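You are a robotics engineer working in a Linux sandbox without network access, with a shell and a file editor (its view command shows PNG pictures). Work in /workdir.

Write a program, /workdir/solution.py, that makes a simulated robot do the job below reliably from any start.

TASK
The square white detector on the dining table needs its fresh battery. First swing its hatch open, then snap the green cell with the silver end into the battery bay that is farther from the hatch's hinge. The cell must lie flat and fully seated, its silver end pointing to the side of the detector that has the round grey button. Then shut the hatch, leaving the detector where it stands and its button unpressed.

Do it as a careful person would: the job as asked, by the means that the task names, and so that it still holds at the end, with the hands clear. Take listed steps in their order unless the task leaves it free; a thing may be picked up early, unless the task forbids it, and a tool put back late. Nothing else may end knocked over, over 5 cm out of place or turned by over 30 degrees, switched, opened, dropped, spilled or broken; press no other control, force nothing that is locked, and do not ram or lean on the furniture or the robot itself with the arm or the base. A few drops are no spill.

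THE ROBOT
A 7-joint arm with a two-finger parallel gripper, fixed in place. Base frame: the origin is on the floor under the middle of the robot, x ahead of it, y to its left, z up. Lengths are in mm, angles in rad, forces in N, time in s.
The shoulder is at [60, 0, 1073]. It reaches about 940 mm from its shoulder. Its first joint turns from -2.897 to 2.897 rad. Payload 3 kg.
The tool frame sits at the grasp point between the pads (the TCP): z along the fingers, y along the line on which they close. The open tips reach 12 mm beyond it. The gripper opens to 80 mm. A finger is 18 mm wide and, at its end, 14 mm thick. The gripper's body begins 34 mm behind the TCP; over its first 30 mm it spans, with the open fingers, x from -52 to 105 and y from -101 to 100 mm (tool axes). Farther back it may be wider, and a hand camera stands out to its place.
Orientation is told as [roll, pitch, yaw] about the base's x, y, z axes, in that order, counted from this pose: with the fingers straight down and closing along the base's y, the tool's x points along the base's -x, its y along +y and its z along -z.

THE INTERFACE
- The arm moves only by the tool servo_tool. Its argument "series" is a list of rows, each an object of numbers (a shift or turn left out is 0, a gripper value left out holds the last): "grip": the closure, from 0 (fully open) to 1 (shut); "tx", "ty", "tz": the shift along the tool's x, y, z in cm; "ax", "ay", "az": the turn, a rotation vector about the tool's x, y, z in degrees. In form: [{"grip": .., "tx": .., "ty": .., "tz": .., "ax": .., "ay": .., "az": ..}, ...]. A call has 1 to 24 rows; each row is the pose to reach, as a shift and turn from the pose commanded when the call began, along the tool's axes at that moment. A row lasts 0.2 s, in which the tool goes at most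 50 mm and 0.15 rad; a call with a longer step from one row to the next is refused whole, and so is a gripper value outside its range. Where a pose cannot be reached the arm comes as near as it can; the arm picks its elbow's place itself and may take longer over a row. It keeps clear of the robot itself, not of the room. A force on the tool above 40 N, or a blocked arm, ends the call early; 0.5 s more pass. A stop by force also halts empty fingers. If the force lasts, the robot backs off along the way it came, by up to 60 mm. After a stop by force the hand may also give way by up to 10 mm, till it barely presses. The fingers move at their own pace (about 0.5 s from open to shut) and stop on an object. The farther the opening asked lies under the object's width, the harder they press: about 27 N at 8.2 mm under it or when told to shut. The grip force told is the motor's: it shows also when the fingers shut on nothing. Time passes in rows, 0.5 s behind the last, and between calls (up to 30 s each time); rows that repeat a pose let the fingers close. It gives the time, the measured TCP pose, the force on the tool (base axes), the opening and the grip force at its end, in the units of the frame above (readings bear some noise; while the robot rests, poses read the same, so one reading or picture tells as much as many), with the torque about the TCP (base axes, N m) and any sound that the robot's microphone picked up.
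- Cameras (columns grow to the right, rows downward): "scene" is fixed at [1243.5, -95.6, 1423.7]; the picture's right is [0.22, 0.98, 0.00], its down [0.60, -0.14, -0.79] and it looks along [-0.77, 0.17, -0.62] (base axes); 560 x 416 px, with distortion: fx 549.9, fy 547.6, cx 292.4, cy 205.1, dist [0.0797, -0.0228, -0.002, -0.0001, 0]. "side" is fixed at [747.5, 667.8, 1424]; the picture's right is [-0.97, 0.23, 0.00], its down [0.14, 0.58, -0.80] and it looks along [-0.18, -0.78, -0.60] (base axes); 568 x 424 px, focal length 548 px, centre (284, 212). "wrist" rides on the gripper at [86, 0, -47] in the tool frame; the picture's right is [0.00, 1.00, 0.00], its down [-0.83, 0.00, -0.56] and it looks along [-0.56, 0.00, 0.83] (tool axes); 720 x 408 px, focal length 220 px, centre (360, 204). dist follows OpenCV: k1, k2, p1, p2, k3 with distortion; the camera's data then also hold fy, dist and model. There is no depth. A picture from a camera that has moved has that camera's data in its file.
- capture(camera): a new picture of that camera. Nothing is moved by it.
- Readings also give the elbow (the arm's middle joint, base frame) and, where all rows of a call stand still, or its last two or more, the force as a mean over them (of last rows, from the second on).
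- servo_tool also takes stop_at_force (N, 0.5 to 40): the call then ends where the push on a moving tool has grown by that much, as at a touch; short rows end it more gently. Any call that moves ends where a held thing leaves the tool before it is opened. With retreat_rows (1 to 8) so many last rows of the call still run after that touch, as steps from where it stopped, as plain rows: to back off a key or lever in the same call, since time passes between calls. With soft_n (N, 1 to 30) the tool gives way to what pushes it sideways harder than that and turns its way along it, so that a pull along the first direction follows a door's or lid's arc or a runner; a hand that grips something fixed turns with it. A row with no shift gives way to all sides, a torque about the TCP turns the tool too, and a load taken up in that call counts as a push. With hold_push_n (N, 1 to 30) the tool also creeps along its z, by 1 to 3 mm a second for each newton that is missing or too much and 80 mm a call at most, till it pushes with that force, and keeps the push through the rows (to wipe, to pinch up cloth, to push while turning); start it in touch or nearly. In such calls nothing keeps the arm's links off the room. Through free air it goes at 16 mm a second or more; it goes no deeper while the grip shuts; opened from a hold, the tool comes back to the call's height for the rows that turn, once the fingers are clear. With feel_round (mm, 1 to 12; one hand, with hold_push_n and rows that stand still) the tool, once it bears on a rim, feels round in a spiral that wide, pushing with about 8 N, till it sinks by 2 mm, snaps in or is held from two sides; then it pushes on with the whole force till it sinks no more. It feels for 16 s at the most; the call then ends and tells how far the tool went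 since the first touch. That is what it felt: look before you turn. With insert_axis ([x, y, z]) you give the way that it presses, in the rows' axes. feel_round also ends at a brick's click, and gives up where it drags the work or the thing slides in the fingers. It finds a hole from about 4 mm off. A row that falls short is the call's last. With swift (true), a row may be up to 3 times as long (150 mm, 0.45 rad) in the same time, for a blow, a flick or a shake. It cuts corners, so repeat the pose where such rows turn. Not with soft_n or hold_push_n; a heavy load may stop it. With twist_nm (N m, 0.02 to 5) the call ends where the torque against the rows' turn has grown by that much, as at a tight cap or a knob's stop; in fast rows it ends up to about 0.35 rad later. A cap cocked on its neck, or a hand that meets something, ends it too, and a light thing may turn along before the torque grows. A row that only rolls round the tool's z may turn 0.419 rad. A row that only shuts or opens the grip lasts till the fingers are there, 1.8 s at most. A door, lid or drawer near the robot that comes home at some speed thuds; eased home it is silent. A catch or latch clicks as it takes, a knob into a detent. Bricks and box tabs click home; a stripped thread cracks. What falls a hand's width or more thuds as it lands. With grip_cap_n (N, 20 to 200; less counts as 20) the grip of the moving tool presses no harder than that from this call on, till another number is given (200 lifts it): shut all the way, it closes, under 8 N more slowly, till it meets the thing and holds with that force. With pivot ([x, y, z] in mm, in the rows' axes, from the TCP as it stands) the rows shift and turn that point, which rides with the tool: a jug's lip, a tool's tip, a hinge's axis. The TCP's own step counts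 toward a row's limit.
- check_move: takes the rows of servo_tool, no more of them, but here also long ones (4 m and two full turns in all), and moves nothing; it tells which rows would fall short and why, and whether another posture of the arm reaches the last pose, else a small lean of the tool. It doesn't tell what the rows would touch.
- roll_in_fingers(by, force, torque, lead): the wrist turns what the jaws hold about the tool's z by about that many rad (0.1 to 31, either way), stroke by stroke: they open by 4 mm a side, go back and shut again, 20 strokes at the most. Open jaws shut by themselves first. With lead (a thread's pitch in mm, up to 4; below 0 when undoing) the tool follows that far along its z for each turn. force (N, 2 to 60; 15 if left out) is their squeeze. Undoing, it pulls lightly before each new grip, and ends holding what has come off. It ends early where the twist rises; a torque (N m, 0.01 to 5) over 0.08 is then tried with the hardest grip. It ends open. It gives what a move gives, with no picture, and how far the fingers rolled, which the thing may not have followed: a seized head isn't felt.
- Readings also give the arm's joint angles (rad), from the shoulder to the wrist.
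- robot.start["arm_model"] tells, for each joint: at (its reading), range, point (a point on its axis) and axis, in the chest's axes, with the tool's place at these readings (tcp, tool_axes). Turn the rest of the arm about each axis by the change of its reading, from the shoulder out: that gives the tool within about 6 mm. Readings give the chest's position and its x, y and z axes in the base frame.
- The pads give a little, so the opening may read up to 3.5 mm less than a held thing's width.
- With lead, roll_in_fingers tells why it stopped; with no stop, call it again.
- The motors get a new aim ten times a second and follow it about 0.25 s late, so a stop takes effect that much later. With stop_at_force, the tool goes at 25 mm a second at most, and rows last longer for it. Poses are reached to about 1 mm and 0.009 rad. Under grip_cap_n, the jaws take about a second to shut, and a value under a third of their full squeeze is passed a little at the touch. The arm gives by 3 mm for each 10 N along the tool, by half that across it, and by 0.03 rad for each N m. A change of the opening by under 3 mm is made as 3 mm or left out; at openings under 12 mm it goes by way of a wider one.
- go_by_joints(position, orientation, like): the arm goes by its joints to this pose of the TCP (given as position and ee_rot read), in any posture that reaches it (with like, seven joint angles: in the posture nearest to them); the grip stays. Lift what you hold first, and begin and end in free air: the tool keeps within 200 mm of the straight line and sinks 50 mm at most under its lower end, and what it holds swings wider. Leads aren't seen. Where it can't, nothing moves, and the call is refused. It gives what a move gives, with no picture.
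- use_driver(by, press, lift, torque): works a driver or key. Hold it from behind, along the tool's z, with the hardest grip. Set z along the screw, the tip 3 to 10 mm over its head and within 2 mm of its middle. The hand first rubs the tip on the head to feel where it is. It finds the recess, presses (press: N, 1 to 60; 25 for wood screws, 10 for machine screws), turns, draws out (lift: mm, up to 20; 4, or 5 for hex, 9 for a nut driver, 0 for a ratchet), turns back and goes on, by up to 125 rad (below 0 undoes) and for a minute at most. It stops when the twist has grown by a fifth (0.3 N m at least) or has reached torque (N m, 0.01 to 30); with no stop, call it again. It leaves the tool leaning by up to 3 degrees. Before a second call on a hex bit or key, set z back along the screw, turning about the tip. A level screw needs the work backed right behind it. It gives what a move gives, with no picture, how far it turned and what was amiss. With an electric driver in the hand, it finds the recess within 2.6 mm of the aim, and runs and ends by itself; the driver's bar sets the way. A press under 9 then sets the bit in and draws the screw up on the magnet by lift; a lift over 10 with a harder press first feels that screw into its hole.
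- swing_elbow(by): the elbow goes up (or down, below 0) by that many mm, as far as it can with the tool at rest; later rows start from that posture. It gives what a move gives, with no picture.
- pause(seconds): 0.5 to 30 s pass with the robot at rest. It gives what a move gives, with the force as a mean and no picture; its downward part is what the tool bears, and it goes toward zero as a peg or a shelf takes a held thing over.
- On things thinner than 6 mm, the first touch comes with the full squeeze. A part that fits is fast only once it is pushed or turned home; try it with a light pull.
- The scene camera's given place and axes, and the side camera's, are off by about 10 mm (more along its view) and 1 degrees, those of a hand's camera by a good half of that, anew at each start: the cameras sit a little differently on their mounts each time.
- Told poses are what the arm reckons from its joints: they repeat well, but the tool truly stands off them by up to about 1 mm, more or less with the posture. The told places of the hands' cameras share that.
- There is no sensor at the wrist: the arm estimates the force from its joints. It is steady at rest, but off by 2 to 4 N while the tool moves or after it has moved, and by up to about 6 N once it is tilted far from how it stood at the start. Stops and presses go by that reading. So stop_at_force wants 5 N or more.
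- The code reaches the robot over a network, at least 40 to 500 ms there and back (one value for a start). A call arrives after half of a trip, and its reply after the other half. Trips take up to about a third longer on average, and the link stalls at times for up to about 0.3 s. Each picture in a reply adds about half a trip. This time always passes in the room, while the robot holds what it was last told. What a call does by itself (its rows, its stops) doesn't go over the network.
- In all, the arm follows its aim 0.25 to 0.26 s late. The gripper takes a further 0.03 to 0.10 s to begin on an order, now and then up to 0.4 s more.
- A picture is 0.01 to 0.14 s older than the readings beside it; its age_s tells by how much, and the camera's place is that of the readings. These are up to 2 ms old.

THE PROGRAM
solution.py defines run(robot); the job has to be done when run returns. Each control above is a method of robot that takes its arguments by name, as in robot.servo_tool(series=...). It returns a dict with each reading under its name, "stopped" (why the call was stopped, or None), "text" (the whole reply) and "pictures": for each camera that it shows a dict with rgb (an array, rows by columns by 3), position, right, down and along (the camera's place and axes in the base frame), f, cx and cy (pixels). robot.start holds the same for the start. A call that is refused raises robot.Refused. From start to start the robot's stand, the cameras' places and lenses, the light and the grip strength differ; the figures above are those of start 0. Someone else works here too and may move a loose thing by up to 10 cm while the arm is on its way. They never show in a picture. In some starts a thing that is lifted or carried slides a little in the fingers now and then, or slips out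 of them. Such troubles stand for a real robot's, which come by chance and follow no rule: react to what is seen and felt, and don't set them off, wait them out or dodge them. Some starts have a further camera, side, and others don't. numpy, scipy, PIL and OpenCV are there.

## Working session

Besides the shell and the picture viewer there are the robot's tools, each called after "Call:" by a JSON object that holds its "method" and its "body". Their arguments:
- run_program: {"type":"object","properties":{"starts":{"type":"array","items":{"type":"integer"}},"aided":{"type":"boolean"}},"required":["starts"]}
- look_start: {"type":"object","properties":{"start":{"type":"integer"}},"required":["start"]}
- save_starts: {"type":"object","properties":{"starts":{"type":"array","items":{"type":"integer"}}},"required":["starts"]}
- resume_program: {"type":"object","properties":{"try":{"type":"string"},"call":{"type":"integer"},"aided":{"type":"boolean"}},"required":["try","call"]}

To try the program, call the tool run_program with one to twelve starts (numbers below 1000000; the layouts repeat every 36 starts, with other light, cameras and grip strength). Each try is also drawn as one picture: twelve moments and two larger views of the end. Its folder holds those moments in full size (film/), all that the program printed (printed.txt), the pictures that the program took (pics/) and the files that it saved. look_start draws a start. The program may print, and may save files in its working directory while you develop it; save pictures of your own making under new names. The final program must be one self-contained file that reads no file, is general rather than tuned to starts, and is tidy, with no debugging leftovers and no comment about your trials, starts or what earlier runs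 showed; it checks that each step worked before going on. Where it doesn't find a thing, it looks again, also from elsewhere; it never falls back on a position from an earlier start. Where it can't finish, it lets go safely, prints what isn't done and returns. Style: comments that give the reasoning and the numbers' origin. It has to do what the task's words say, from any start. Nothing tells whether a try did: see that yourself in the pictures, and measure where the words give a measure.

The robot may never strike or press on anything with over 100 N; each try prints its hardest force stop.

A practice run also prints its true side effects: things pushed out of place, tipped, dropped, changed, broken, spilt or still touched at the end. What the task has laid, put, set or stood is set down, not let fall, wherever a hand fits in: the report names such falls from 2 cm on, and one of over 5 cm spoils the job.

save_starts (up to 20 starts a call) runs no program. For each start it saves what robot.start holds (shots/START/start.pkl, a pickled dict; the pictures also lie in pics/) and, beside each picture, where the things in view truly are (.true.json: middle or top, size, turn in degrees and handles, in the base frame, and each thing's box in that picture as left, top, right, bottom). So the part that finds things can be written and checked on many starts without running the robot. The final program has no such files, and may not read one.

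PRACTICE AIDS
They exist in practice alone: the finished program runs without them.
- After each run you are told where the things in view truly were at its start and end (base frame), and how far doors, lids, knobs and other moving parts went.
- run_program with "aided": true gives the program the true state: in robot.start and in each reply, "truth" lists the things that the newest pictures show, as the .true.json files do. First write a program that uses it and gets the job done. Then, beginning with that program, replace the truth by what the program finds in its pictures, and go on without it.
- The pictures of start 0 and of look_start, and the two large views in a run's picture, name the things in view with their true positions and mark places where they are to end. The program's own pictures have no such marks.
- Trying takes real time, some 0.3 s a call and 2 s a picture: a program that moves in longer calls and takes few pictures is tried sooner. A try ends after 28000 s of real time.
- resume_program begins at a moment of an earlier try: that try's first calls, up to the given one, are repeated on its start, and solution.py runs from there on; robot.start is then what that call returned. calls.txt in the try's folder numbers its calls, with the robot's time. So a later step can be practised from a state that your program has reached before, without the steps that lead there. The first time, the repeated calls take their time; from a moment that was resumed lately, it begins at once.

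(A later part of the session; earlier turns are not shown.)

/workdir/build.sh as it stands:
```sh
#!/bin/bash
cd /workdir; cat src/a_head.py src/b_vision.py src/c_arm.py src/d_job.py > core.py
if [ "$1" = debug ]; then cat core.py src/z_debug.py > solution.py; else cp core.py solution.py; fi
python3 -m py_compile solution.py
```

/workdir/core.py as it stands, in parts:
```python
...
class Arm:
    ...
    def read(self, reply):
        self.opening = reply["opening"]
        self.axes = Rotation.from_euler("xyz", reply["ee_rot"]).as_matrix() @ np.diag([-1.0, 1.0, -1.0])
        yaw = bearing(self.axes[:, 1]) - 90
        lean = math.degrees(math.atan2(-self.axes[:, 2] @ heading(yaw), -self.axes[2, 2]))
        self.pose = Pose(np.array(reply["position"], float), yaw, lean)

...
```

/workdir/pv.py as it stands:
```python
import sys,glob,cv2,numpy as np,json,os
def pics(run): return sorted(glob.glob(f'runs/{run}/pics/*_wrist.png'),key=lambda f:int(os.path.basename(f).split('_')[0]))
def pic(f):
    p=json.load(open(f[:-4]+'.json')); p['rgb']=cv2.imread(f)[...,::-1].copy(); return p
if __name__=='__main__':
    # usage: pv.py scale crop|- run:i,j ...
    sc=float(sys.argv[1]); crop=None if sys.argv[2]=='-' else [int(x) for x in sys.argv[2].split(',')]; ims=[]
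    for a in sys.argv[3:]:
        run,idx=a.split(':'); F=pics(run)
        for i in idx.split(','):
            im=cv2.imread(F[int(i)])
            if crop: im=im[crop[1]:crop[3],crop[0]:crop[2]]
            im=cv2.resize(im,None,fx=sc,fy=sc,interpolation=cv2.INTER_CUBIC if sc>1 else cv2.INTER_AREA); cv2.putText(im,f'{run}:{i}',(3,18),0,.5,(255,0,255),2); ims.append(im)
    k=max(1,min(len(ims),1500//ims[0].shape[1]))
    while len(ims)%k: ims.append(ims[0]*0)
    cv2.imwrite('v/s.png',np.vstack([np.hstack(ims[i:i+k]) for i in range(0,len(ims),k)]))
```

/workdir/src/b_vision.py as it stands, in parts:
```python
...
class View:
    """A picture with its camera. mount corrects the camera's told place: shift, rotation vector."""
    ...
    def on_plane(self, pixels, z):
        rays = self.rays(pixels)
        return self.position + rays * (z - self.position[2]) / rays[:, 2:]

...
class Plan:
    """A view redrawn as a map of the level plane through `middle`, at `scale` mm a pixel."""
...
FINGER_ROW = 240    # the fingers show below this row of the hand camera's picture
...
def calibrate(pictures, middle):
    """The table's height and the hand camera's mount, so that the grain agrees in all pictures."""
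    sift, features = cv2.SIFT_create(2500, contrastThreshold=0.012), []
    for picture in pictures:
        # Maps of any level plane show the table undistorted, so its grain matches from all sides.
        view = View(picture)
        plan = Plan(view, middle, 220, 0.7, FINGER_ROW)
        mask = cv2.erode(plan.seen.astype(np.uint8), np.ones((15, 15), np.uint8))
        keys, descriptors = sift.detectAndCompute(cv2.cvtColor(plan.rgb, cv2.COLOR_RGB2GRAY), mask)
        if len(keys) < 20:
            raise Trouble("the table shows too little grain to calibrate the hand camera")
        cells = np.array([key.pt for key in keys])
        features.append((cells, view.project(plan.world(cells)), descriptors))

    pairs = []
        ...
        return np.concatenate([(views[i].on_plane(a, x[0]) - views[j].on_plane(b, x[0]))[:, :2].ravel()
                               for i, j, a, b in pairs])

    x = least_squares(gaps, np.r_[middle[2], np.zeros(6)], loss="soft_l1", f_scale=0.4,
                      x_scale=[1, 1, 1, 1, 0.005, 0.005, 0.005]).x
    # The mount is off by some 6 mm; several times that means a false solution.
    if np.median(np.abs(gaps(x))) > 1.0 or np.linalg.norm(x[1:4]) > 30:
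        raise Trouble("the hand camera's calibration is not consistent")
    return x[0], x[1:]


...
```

```bash
cd /workdir && ls runs | tail -8 && grep -v '^      ' runs/009_start0/log.txt | cut -c1-230 | head -60; ls runs/009_start0/pics | wc -l; nproc
```

```text
003_start0
004_start1
005_start1
006_start1
007_start1
008_start0
009_start0
009_start2
calibrate [770.36, [ 5.289e+00  6.819e+00 -9.287e+00  4.000e-03  5.000e-03 -7.000e-03]] | cell ([830.0, 150.0, 777.0], 90.0, 0) hatch -0.0 bay ([670.0, 198.0, 795.0], 0.0)
find_lamps [[645.245 162.135 820.859]] | cell ([830.0, 150.0, 777.0], 90.0, 0) hatch -0.0 bay ([670.0, 198.0, 795.0], 0.0)
fit_detector Det([670.37 197.71 795.36], -0.38, 1) | cell ([830.0, 150.0, 777.0], 90.0, 0) hatch -0.0 bay ([670.0, 198.0, 795.0], 0.0)
find_lamps [[644.899 162.247 820.859]] | cell ([830.0, 150.0, 777.0], 90.0, 0) hatch -0.0 bay ([670.0, 198.0, 795.0], 0.0)
fit_detector None | cell ([830.0, 150.0, 777.0], 90.0, 0) hatch -0.0 bay ([670.0, 198.0, 795.0], 0.0)
find_lamps [[644.899 162.247 820.859]] | cell ([830.0, 150.0, 777.0], 90.0, 0) hatch -0.0 bay ([670.0, 198.0, 795.0], 0.0)
fit_detector Det([670.07 197.43 795.36], -0.55, 1) | cell ([830.0, 150.0, 777.0], 90.0, 0) hatch -0.0 bay ([670.0, 198.0, 795.0], 0.0)
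hatch_angle 0.00 | cell ([830.0, 150.0, 777.0], 90.0, 0) hatch -0.0 bay ([670.0, 198.0, 795.0], 0.0)
find_lamps [[644.947 162.274 820.859], [504.375 352.803 820.859], [835.341 356.231 820.859]] | cell ([830.0, 150.0, 777.0], 90.0, 0) hatch -0.0 bay ([670.0, 198.0, 795.0], 0.0)
fit_detector Det([669.99 197.82 795.36], -0.18, 1) | cell ([830.0, 150.0, 777.0], 90.0, 0) hatch -0.0 bay ([670.0, 198.0, 795.0], 0.0)
find_lamps [[645.106 161.921 820.859]] | cell ([830.0, 150.0, 777.0], 90.0, 0) hatch -0.0 bay ([670.0, 198.0, 795.0], 0.0)
swing_hatch None | cell ([830.0, 150.0, 777.0], 90.0, 0) hatch -0.0 bay ([670.0, 198.0, 795.0], 0.0)
find_lamps [[645.195 161.083 820.859], [693.399 240.579 820.859]] | cell ([830.0, 150.0, 777.0], 90.0, 0) hatch 110.0 bay ([670.0, 197.0, 795.0], 0.0)
fit_detector Det([670.76 196.56 795.36], -1.04, 1) | cell ([830.0, 150.0, 777.0], 90.0, 0) hatch 110.0 bay ([670.0, 197.0, 795.0], 0.0)
hatch_angle 109.00 | cell ([830.0, 150.0, 777.0], 90.0, 0) hatch 110.0 bay ([670.0, 197.0, 795.0], 0.0)
find_lamps [[645.03  160.614 820.859], [520.015 345.12  820.859]] | cell ([830.0, 150.0, 777.0], 90.0, 0) hatch 110.0 bay ([670.0, 197.0, 795.0], 0.0)
fit_detector Det([671.01 195.89 795.36], -1.60, 1) | cell ([830.0, 150.0, 777.0], 90.0, 0) hatch 110.0 bay ([670.0, 197.0, 795.0], 0.0)
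find_lamps [[645.153 161.144 820.859]] | cell ([830.0, 150.0, 777.0], 90.0, 0) hatch 110.0 bay ([670.0, 197.0, 795.0], 0.0)
fit_detector Det([670.75 196.36 795.36], -1.15, 1) | cell ([830.0, 150.0, 777.0], 90.0, 0) hatch 110.0 bay ([670.0, 197.0, 795.0], 0.0)
hatch_angle 109.00 | cell ([830.0, 150.0, 777.0], 90.0, 0) hatch 110.0 bay ([670.0, 197.0, 795.0], 0.0)
find_lamps [[644.966 160.615 820.859]] | cell ([830.0, 150.0, 777.0], 90.0, 0) hatch 110.0 bay ([670.0, 197.0, 795.0], 0.0)
fit_detector Det([671.04 195.8  795.36], -1.89, 1) | cell ([830.0, 150.0, 777.0], 90.0, 0) hatch 110.0 bay ([670.0, 197.0, 795.0], 0.0)
find_lamps [[645.115 160.664 820.859]] | cell ([830.0, 150.0, 777.0], 90.0, 0) hatch 110.0 bay ([670.0, 197.0, 795.0], 0.0)
fit_detector Det([671.27 195.81 795.36], -1.76, 1) | cell ([830.0, 150.0, 777.0], 90.0, 0) hatch 110.0 bay ([670.0, 197.0, 795.0], 0.0)
find_cells [] | cell ([830.0, 150.0, 777.0], 90.0, 0) hatch 110.0 bay ([670.0, 197.0, 795.0], 0.0)
cell_in_bay None | cell ([830.0, 150.0, 777.0], 90.0, 0) hatch 110.0 bay ([670.0, 197.0, 795.0], 0.0)
find_cells [Cell([830.  149.8 776.9], 90.1)] | cell ([830.0, 150.0, 777.0], 90.0, 0) hatch 110.0 bay ([670.0, 197.0, 795.0], 0.0)
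find_cells [Cell([829.9 150.4 776.9], 90.1)] | cell ([830.0, 150.0, 777.0], 90.0, 0) hatch 110.0 bay ([670.0, 197.0, 795.0], 0.0)
pick [Cell([829.9 150.4 776.9], 90.1), Grasp([830.  149.8 786.4], 180, 0, 50.0, True)] | cell ([830.0, 150.0, 777.0], 90.0, 0) hatch 110.0 bay ([670.0, 197.0, 795.0], 0.0)
find_lamps [[645.943 161.317 820.859]] | cell ([787.0, 193.0, 821.0], -2.0, 0) hatch 110.0 bay ([670.0, 197.0, 795.0], 0.0)
find_lamps [[645.219 160.611 820.859]] | cell ([672.0, 196.0, 821.0], -2.0, 0) hatch 110.0 bay ([670.0, 197.0, 795.0], 0.0)
put_in_bay None | cell ([672.0, 196.0, 821.0], -2.0, 0) hatch 110.0 bay ([670.0, 197.0, 795.0], 0.0)
find_lamps [[645.564 160.902 820.859]] | cell ([671.0, 197.0, 802.0], -4.0, 0) hatch 110.0 bay ([671.0, 197.0, 795.0], 0.0)
fit_detector Det([671.53 196.08 795.36], -1.59, 1) | cell ([671.0, 197.0, 802.0], -4.0, 0) hatch 110.0 bay ([671.0, 197.0, 795.0], 0.0)
find_cells [] | cell ([671.0, 197.0, 802.0], -4.0, 0) hatch 110.0 bay ([671.0, 197.0, 795.0], 0.0)
cell_in_bay None | cell ([671.0, 197.0, 802.0], -4.0, 0) hatch 110.0 bay ([671.0, 197.0, 795.0], 0.0)
find_lamps [[645.319 160.704 820.859]] | cell ([671.0, 197.0, 802.0], -4.0, 0) hatch 110.0 bay ([671.0, 197.0, 795.0], 0.0)
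fit_detector Det([671.62 195.83 795.36], -1.90, 1) | cell ([671.0, 197.0, 802.0], -4.0, 0) hatch 110.0 bay ([671.0, 197.0, 795.0], 0.0)
hatch_angle 109.00 | cell ([671.0, 197.0, 802.0], -4.0, 0) hatch 110.0 bay ([671.0, 197.0, 795.0], 0.0)
find_lamps [[645.186 161.015 820.859], [507.995 344.046 820.859], [520.407 345.555 820.859]] | cell ([671.0, 197.0, 802.0], -4.0, 0) hatch 110.0 bay ([671.0, 197.0, 795.0], 0.0)
fit_detector Det([671.11 196.24 795.36], -1.44, 1) | cell ([671.0, 197.0, 802.0], -4.0, 0) hatch 110.0 bay ([671.0, 197.0, 795.0], 0.0)
find_lamps [[645.404 161.052 820.859], [742.825 370.182 820.859]] | cell ([671.0, 197.0, 802.0], -4.0, 0) hatch 110.0 bay ([671.0, 197.0, 795.0], 0.0)
fit_detector Det([671.3  196.4  795.36], -1.51, 1) | cell ([671.0, 197.0, 802.0], -4.0, 0) hatch 110.0 bay ([671.0, 197.0, 795.0], 0.0)
find_cells [] | cell ([671.0, 197.0, 802.0], -4.0, 0) hatch 110.0 bay ([671.0, 197.0, 795.0], 0.0)
cell_in_bay None | cell ([671.0, 197.0, 802.0], -4.0, 0) hatch 110.0 bay ([671.0, 197.0, 795.0], 0.0)
find_cells [] | cell ([671.0, 197.0, 802.0], -4.0, 0) hatch 110.0 bay ([671.0, 197.0, 795.0], 0.0)
find_cells [] | cell ([671.0, 197.0, 802.0], -4.0, 0) hatch 110.0 bay ([671.0, 197.0, 795.0], 0.0)
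find_cells [] | cell ([671.0, 197.0, 802.0], -4.0, 0) hatch 110.0 bay ([671.0, 197.0, 795.0], 0.0)
find_cells [] | cell ([671.0, 197.0, 802.0], -4.0, 0) hatch 110.0 bay ([671.0, 197.0, 795.0], 0.0)
find_lamps [[645.425 160.977 820.859]] | cell ([671.0, 197.0, 802.0], -4.0, 0) hatch 110.0 bay ([671.0, 197.0, 795.0], 0.0)
fit_detector Det([671.66 195.78 795.36], -2.10, 1) | cell ([671.0, 197.0, 802.0], -4.0, 0) hatch 110.0 bay ([671.0, 197.0, 795.0], 0.0)
hatch_angle 109.00 | cell ([671.0, 197.0, 802.0], -4.0, 0) hatch 110.0 bay ([671.0, 197.0, 795.0], 0.0)
find_lamps [[645.092 160.65  820.859]] | cell ([671.0, 197.0, 802.0], -4.0, 0) hatch 110.0 bay ([671.0, 197.0, 795.0], 0.0)
fit_detector Det([671.08 195.91 795.36], -1.65, 1) | cell ([671.0, 197.0, 802.0], -4.0, 0) hatch 110.0 bay ([671.0, 197.0, 795.0], 0.0)
find_lamps [[645.365 160.768 820.859]] | cell ([671.0, 197.0, 802.0], -4.0, 0) hatch 110.0 bay ([671.0, 197.0, 795.0], 0.0)
fit_detector Det([671.09 196.24 795.36], -1.19, 1) | cell ([671.0, 197.0, 802.0], -4.0, 0) hatch 110.0 bay ([671.0, 197.0, 795.0], 0.0)
find_cells [] | cell ([671.0, 197.0, 802.0], -4.0, 0) hatch 110.0 bay ([671.0, 197.0, 795.0], 0.0)
cell_in_bay None | cell ([671.0, 197.0, 802.0], -4.0, 0) hatch 110.0 bay ([671.0, 197.0, 795.0], 0.0)
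find_cells [] | cell ([671.0, 197.0, 802.0], -4.0, 0) hatch 110.0 bay ([671.0, 197.0, 795.0], 0.0)
find_cells [] | cell ([671.0, 197.0, 802.0], -4.0, 0) hatch 110.0 bay ([671.0, 197.0, 795.0], 0.0)
142
2
```

```bash
cd /workdir && python3 pv.py 0.5 - 009_start0:0,1,2,3,4,5,6,7,8,9,10,11,12,13,14,15,16,17,18,19 && ls runs/009_start0/pics/*wrist.png | wc -l
```

```text
69
```

View /workdir/v/s.png

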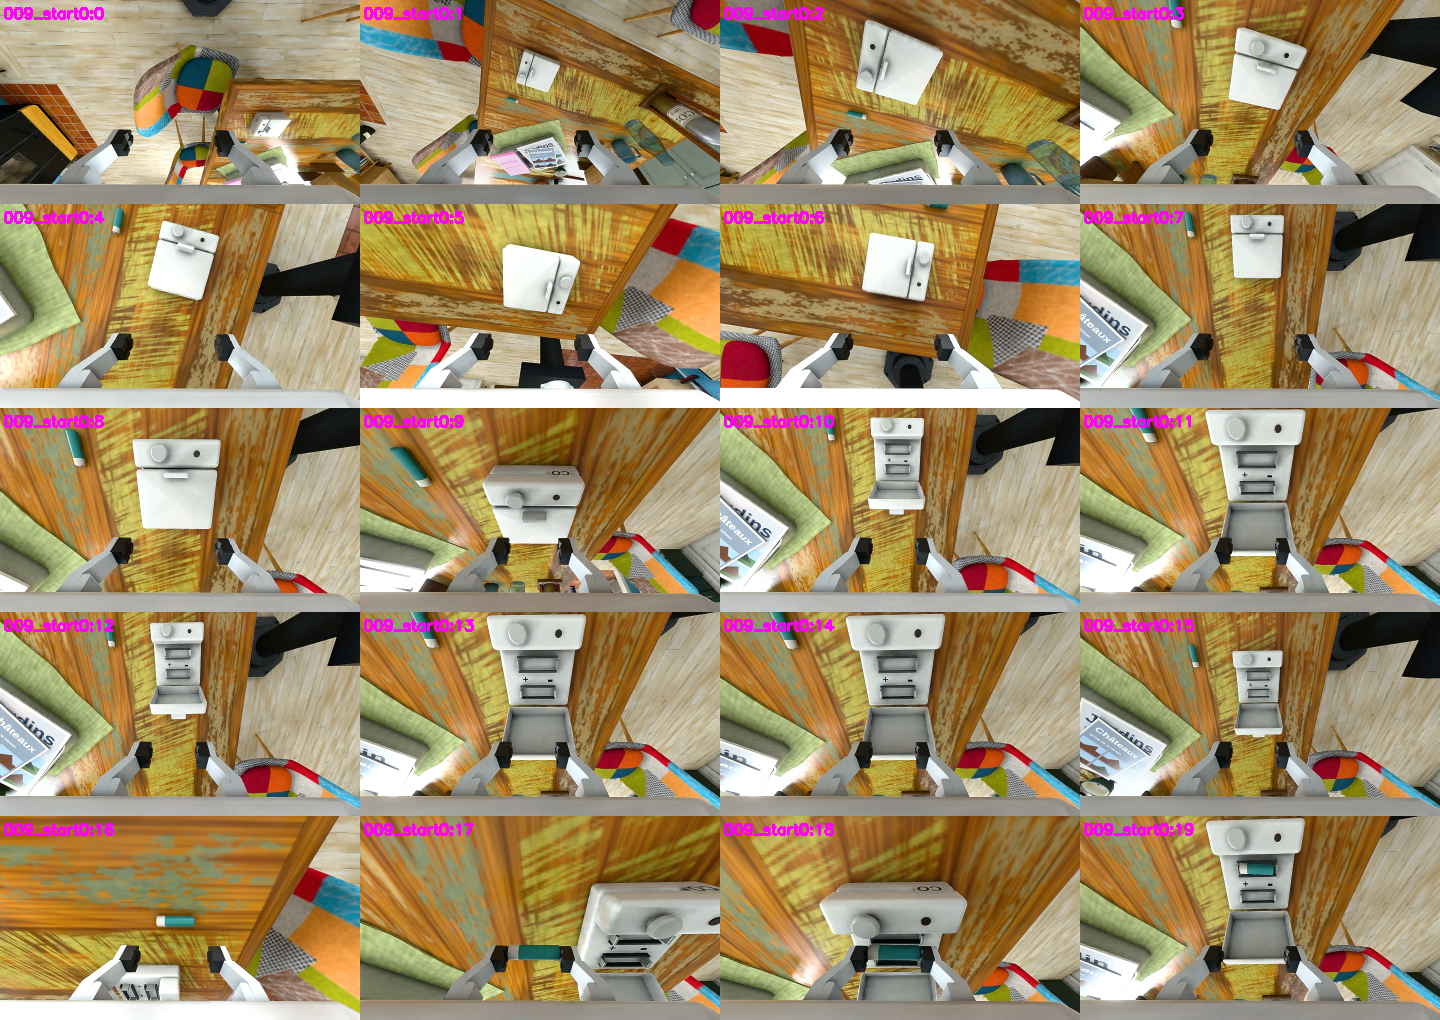

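```bash
cd /workdir && python3 pv.py 3.4 250,0,470,220 009_start0:14,19 009_start2:-1,-2; grep -v '^      ' runs/009_start2/log.txt | cut -c1-200 | head -50
```

```text
calibrate [770.78, [ 4.258e+00 -5.051e+00 -5.915e+00 -5.000e-03 -6.000e-03 -9.000e-03]] | cell ([780.0, 100.0, 777.0], 90.0, 0) hatch -0.0 bay ([620.0, 148.0, 795.0], 0.0)
find_lamps [[594.804 111.648 821.279]] | cell ([780.0, 100.0, 777.0], 90.0, 0) hatch -0.0 bay ([620.0, 148.0, 795.0], 0.0)
fit_detector Det([619.85 147.4  795.78], 0.09, 1) | cell ([780.0, 100.0, 777.0], 90.0, 0) hatch -0.0 bay ([620.0, 148.0, 795.0], 0.0)
find_lamps [[595.017 111.664 821.279]] | cell ([780.0, 100.0, 777.0], 90.0, 0) hatch -0.0 bay ([620.0, 148.0, 795.0], 0.0)
fit_detector None | cell ([780.0, 100.0, 777.0], 90.0, 0) hatch -0.0 bay ([620.0, 148.0, 795.0], 0.0)
find_lamps [[595.017 111.664 821.279]] | cell ([780.0, 100.0, 777.0], 90.0, 0) hatch -0.0 bay ([620.0, 148.0, 795.0], 0.0)
fit_detector Det([619.99 146.94 795.78], 0.01, 1) | cell ([780.0, 100.0, 777.0], 90.0, 0) hatch -0.0 bay ([620.0, 148.0, 795.0], 0.0)
hatch_angle 0.00 | cell ([780.0, 100.0, 777.0], 90.0, 0) hatch -0.0 bay ([620.0, 148.0, 795.0], 0.0)
find_lamps [[594.556 111.976 821.279]] | cell ([780.0, 100.0, 777.0], 90.0, 0) hatch -0.0 bay ([620.0, 148.0, 795.0], 0.0)
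fit_detector Det([619.44  75.33 795.78], 179.89, -1) | cell ([780.0, 100.0, 777.0], 90.0, 0) hatch -0.0 bay ([620.0, 148.0, 795.0], 0.0)
find_lamps [[594.337 111.857 821.279]] | cell ([780.0, 100.0, 777.0], 90.0, 0) hatch -0.0 bay ([620.0, 148.0, 795.0], 0.0)
swing_hatch None | cell ([780.0, 100.0, 777.0], 90.0, 0) hatch -0.0 bay ([620.0, 148.0, 795.0], 0.0)
find_lamps [[593.889 108.923 821.279], [663.429 231.331 821.279]] | cell ([780.0, 100.0, 777.0], 90.0, 0) hatch 110.0 bay ([619.0, 145.0, 795.0], 0.0)
fit_detector Det([619.43 144.35 795.78], -0.92, 1) | cell ([780.0, 100.0, 777.0], 90.0, 0) hatch 110.0 bay ([619.0, 145.0, 795.0], 0.0)
hatch_angle 110.00 | cell ([780.0, 100.0, 777.0], 90.0, 0) hatch 110.0 bay ([619.0, 145.0, 795.0], 0.0)
find_lamps [[593.71  109.052 821.279]] | cell ([780.0, 100.0, 777.0], 90.0, 0) hatch 110.0 bay ([619.0, 145.0, 795.0], 0.0)
fit_detector Det([619.34 144.4  795.78], -1.15, 1) | cell ([780.0, 100.0, 777.0], 90.0, 0) hatch 110.0 bay ([619.0, 145.0, 795.0], 0.0)
find_lamps [[593.971 109.062 821.279], [663.42  230.856 821.279]] | cell ([780.0, 100.0, 777.0], 90.0, 0) hatch 110.0 bay ([619.0, 145.0, 795.0], 0.0)
fit_detector Det([619.68 144.4  795.78], -1.06, 1) | cell ([780.0, 100.0, 777.0], 90.0, 0) hatch 110.0 bay ([619.0, 145.0, 795.0], 0.0)
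hatch_angle 110.00 | cell ([780.0, 100.0, 777.0], 90.0, 0) hatch 110.0 bay ([619.0, 145.0, 795.0], 0.0)
find_lamps [[593.867 109.221 821.279]] | cell ([780.0, 100.0, 777.0], 90.0, 0) hatch 110.0 bay ([619.0, 145.0, 795.0], 0.0)
fit_detector Det([619.21 144.47 795.78], -0.79, 1) | cell ([780.0, 100.0, 777.0], 90.0, 0) hatch 110.0 bay ([619.0, 145.0, 795.0], 0.0)
find_lamps [[593.654 109.03  821.279]] | cell ([780.0, 100.0, 777.0], 90.0, 0) hatch 110.0 bay ([619.0, 145.0, 795.0], 0.0)
fit_detector Det([619.43 144.33 795.78], -1.23, 1) | cell ([780.0, 100.0, 777.0], 90.0, 0) hatch 110.0 bay ([619.0, 145.0, 795.0], 0.0)
find_cells [] | cell ([780.0, 100.0, 777.0], 90.0, 0) hatch 110.0 bay ([619.0, 145.0, 795.0], 0.0)
cell_in_bay None | cell ([780.0, 100.0, 777.0], 90.0, 0) hatch 110.0 bay ([619.0, 145.0, 795.0], 0.0)
find_cells [Cell([780.3 100.3 777.3], 90.4)] | cell ([780.0, 100.0, 777.0], 90.0, 0) hatch 110.0 bay ([619.0, 145.0, 795.0], 0.0)
find_cells [Cell([778.8 100.2 777.3], 89.9)] | cell ([780.0, 100.0, 777.0], 90.0, 0) hatch 110.0 bay ([619.0, 145.0, 795.0], 0.0)
find_cells [Cell([778.8 100.  777.3], 89.9)] | cell ([780.0, 100.0, 777.0], 90.0, 0) hatch 110.0 bay ([619.0, 145.0, 795.0], 0.0)
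pick [Cell([778.8 100.  777.3], 89.9), Grasp([778.8 100.2 786.8], 180, 0, 50.0, True)] | cell ([780.0, 100.0, 777.0], 90.0, 0) hatch 110.0 bay ([619.0, 145.0, 795.0], 0.0)
find_lamps [] | cell ([734.0, 141.0, 821.0], -1.0, 0) hatch 110.0 bay ([619.0, 145.0, 795.0], 0.0)
!! put_in_bay Trouble('the detector is no longer where it was')
find_lamps [[593.898 108.811 821.279], [663.691 230.743 821.279]] | cell ([734.0, 141.0, 777.0], -1.0, 0) hatch 110.0 bay ([619.0, 145.0, 795.0], 0.0)
fit_detector Det([619.35 144.28 795.78], -0.65, 1) | cell ([734.0, 141.0, 777.0], -1.0, 0) hatch 110.0 bay ([619.0, 145.0, 795.0], 0.0)
hatch_angle 110.00 | cell ([734.0, 141.0, 777.0], -1.0, 0) hatch 110.0 bay ([619.0, 145.0, 795.0], 0.0)
find_lamps [[593.63  109.07  821.279]] | cell ([734.0, 141.0, 777.0], -1.0, 0) hatch 110.0 bay ([619.0, 145.0, 795.0], 0.0)
fit_detector Det([619.14 144.51 795.78], -0.97, 1) | cell ([734.0, 141.0, 777.0], -1.0, 0) hatch 110.0 bay ([619.0, 145.0, 795.0], 0.0)
find_lamps [[593.567 109.125 821.279]] | cell ([734.0, 141.0, 777.0], -1.0, 0) hatch 110.0 bay ([619.0, 145.0, 795.0], 0.0)
fit_detector Det([619.26 144.44 795.78], -1.05, 1) | cell ([734.0, 141.0, 777.0], -1.0, 0) hatch 110.0 bay ([619.0, 145.0, 795.0], 0.0)
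find_cells [] | cell ([734.0, 141.0, 777.0], -1.0, 0) hatch 110.0 bay ([619.0, 145.0, 795.0], 0.0)
cell_in_bay None | cell ([734.0, 141.0, 777.0], -1.0, 0) hatch 110.0 bay ([619.0, 145.0, 795.0], 0.0)
find_cells [Cell([736.  141.4 777.3], -1.0)] | cell ([734.0, 141.0, 777.0], -1.0, 0) hatch 110.0 bay ([619.0, 145.0, 795.0], 0.0)
find_cells [Cell([697.9  66.8 777.3], 7.0)] | cell ([705.0, 68.0, 777.0], 2.0, 0) hatch 110.0 bay ([619.0, 145.0, 795.0], 0.0)
find_cells [Cell([706.6  68.  777.3], 2.0)] | cell ([705.0, 68.0, 777.0], 2.0, 0) hatch 110.0 bay ([619.0, 145.0, 795.0], 0.0)
find_cells [Cell([704.3  67.3 777.3], 2.9), Cell([734.1 -53.2 777.3], 6.0)] | cell ([705.0, 68.0, 777.0], 2.0, 0) hatch 110.0 bay ([619.0, 145.0, 795.0], 0.0)
find_cells [Cell([704.7  67.3 777.3], 2.7), Cell([732.3 -53.4 777.3], 6.0)] | cell ([705.0, 68.0, 777.0], 2.0, 0) hatch 110.0 bay ([619.0, 145.0, 795.0], 0.0)
pick [Cell([704.7  67.3 777.3], 2.7), Grasp([704.5  64.7 786.7], 273, 15, 50.0, False)] | cell ([705.0, 68.0, 777.0], 2.0, 0) hatch 110.0 bay ([619.0, 145.0, 795.0], 0.0)
!! lay_aside Trouble('there is no room to turn the cell')
find_lamps [[593.894 108.71  821.279], [662.337 231.803 821.279]] | cell ([704.0, 68.0, 777.0], 3.0, 0) hatch 110.0 bay ([619.0, 145.0, 795.0], 0.0)
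fit_detector Det([619.27 144.15 795.78], -0.66, 1) | cell ([704.0, 68.0, 777.0], 3.0, 0) hatch 110.0 bay ([619.0, 145.0, 795.0], 0.0)
```

View /workdir/v/s.png

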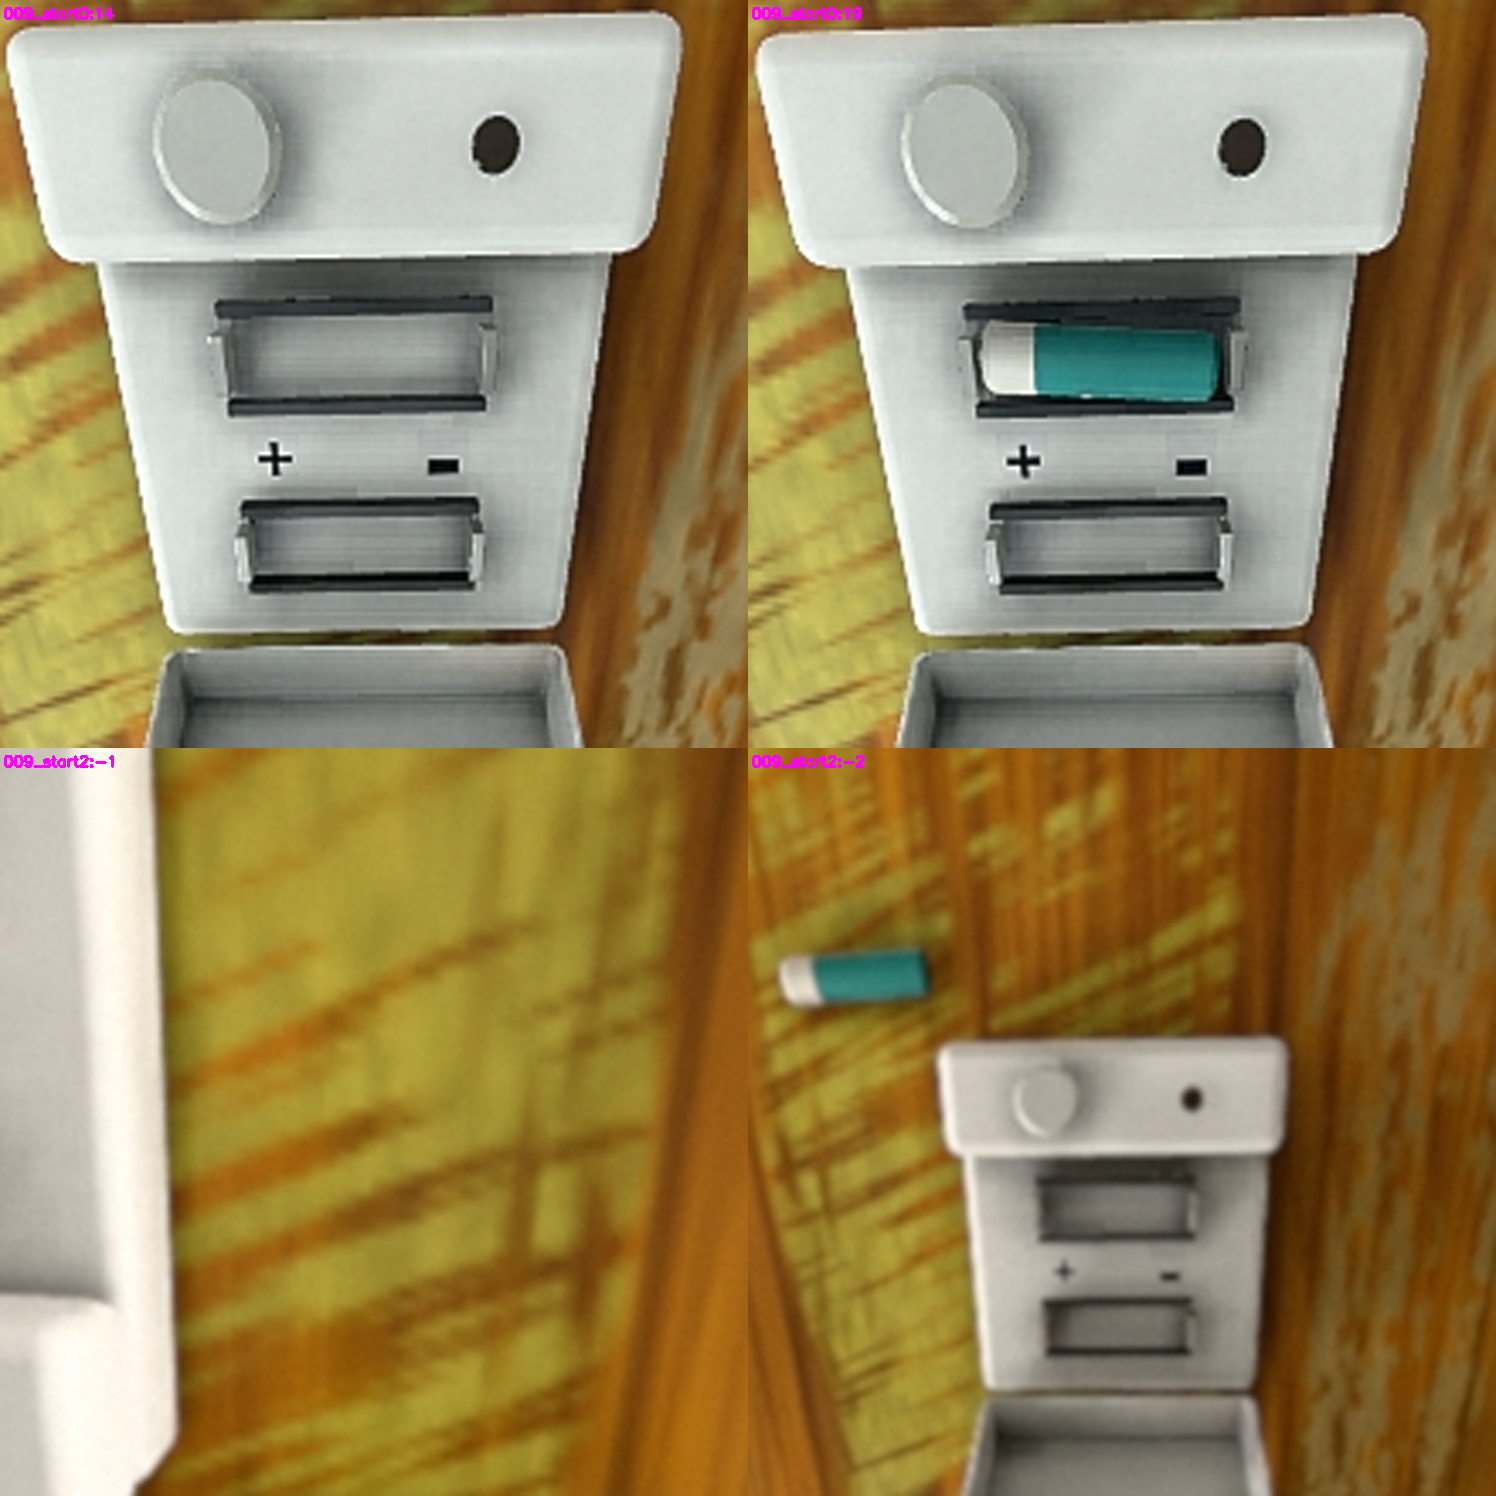

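```bash
cd /workdir && cp -r src src_v1 && python3 - <<'E'
import re
p='src/b_vision.py'; s=open(p).read()

# calibration also returns the table points that matched
s=s.replace('''    """The table's height and the hand camera's mount, so that the grain agrees in all pictures."""
    sift, features = cv2.SIFT_create(2500, contrastThreshold=0.012), []''','''    """The table's height and the hand camera's mount, so that the grain agrees in all pictures,
    and the points at which it was matched: there the table is known to be, and to be bare."""
    sift, features = cv2.SIFT_create(3500, contrastThreshold=0.012), []''')
s=s.replace("plan = Plan(view, middle, 220, 0.7, FINGER_ROW)","plan = Plan(view, middle, 260, 0.7, FINGER_ROW)")
s=s.replace('''    return x[0], x[1:]
''','''    return x[0], x[1:], np.vstack([View(pictures[i], x[1:]).on_plane(a, x[0]) for i, _, a, _ in pairs])
''')
open(p,'w').write(s)
E
./build.sh debug; cat > t2.py <<'E'
import sys,time,numpy as np,cv2
from core import *
from pv import pics,pic
out=[]
for run,mid in (('009_start0',[670,207,750]),('009_start2',[620,157,750])):
    P=[pic(f) for f in pics(run)[1:7]]
    t=time.process_time(); tb,m,pts=calibrate(P,np.array(mid,float)); print(tb,m.round(3),len(pts),time.process_time()-t)
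    pl=Plan(View(P[3],m),[mid[0],mid[1],tb],300,1.0); im=pl.rgb[...,::-1].copy()
    for p in pts: cv2.circle(im,tuple(int(a) for a in (p-pl.corner)[:2]),2,(255,0,0),-1)
    cv2.circle(im,(300,300),170,(255,0,255),1); out.append(im[::-1])
cv2.imwrite('v/s.png',np.hstack(out))
E
python3 t2.py
```

```text
770.3589053723414 [ 5.231e+00  6.859e+00 -9.382e+00  3.000e-03  5.000e-03 -6.000e-03] 9061 3.3825567549999995
770.7186719230082 [ 4.254e+00 -5.079e+00 -5.829e+00 -5.000e-03 -6.000e-03 -9.000e-03] 3388 1.4386428999999996
```

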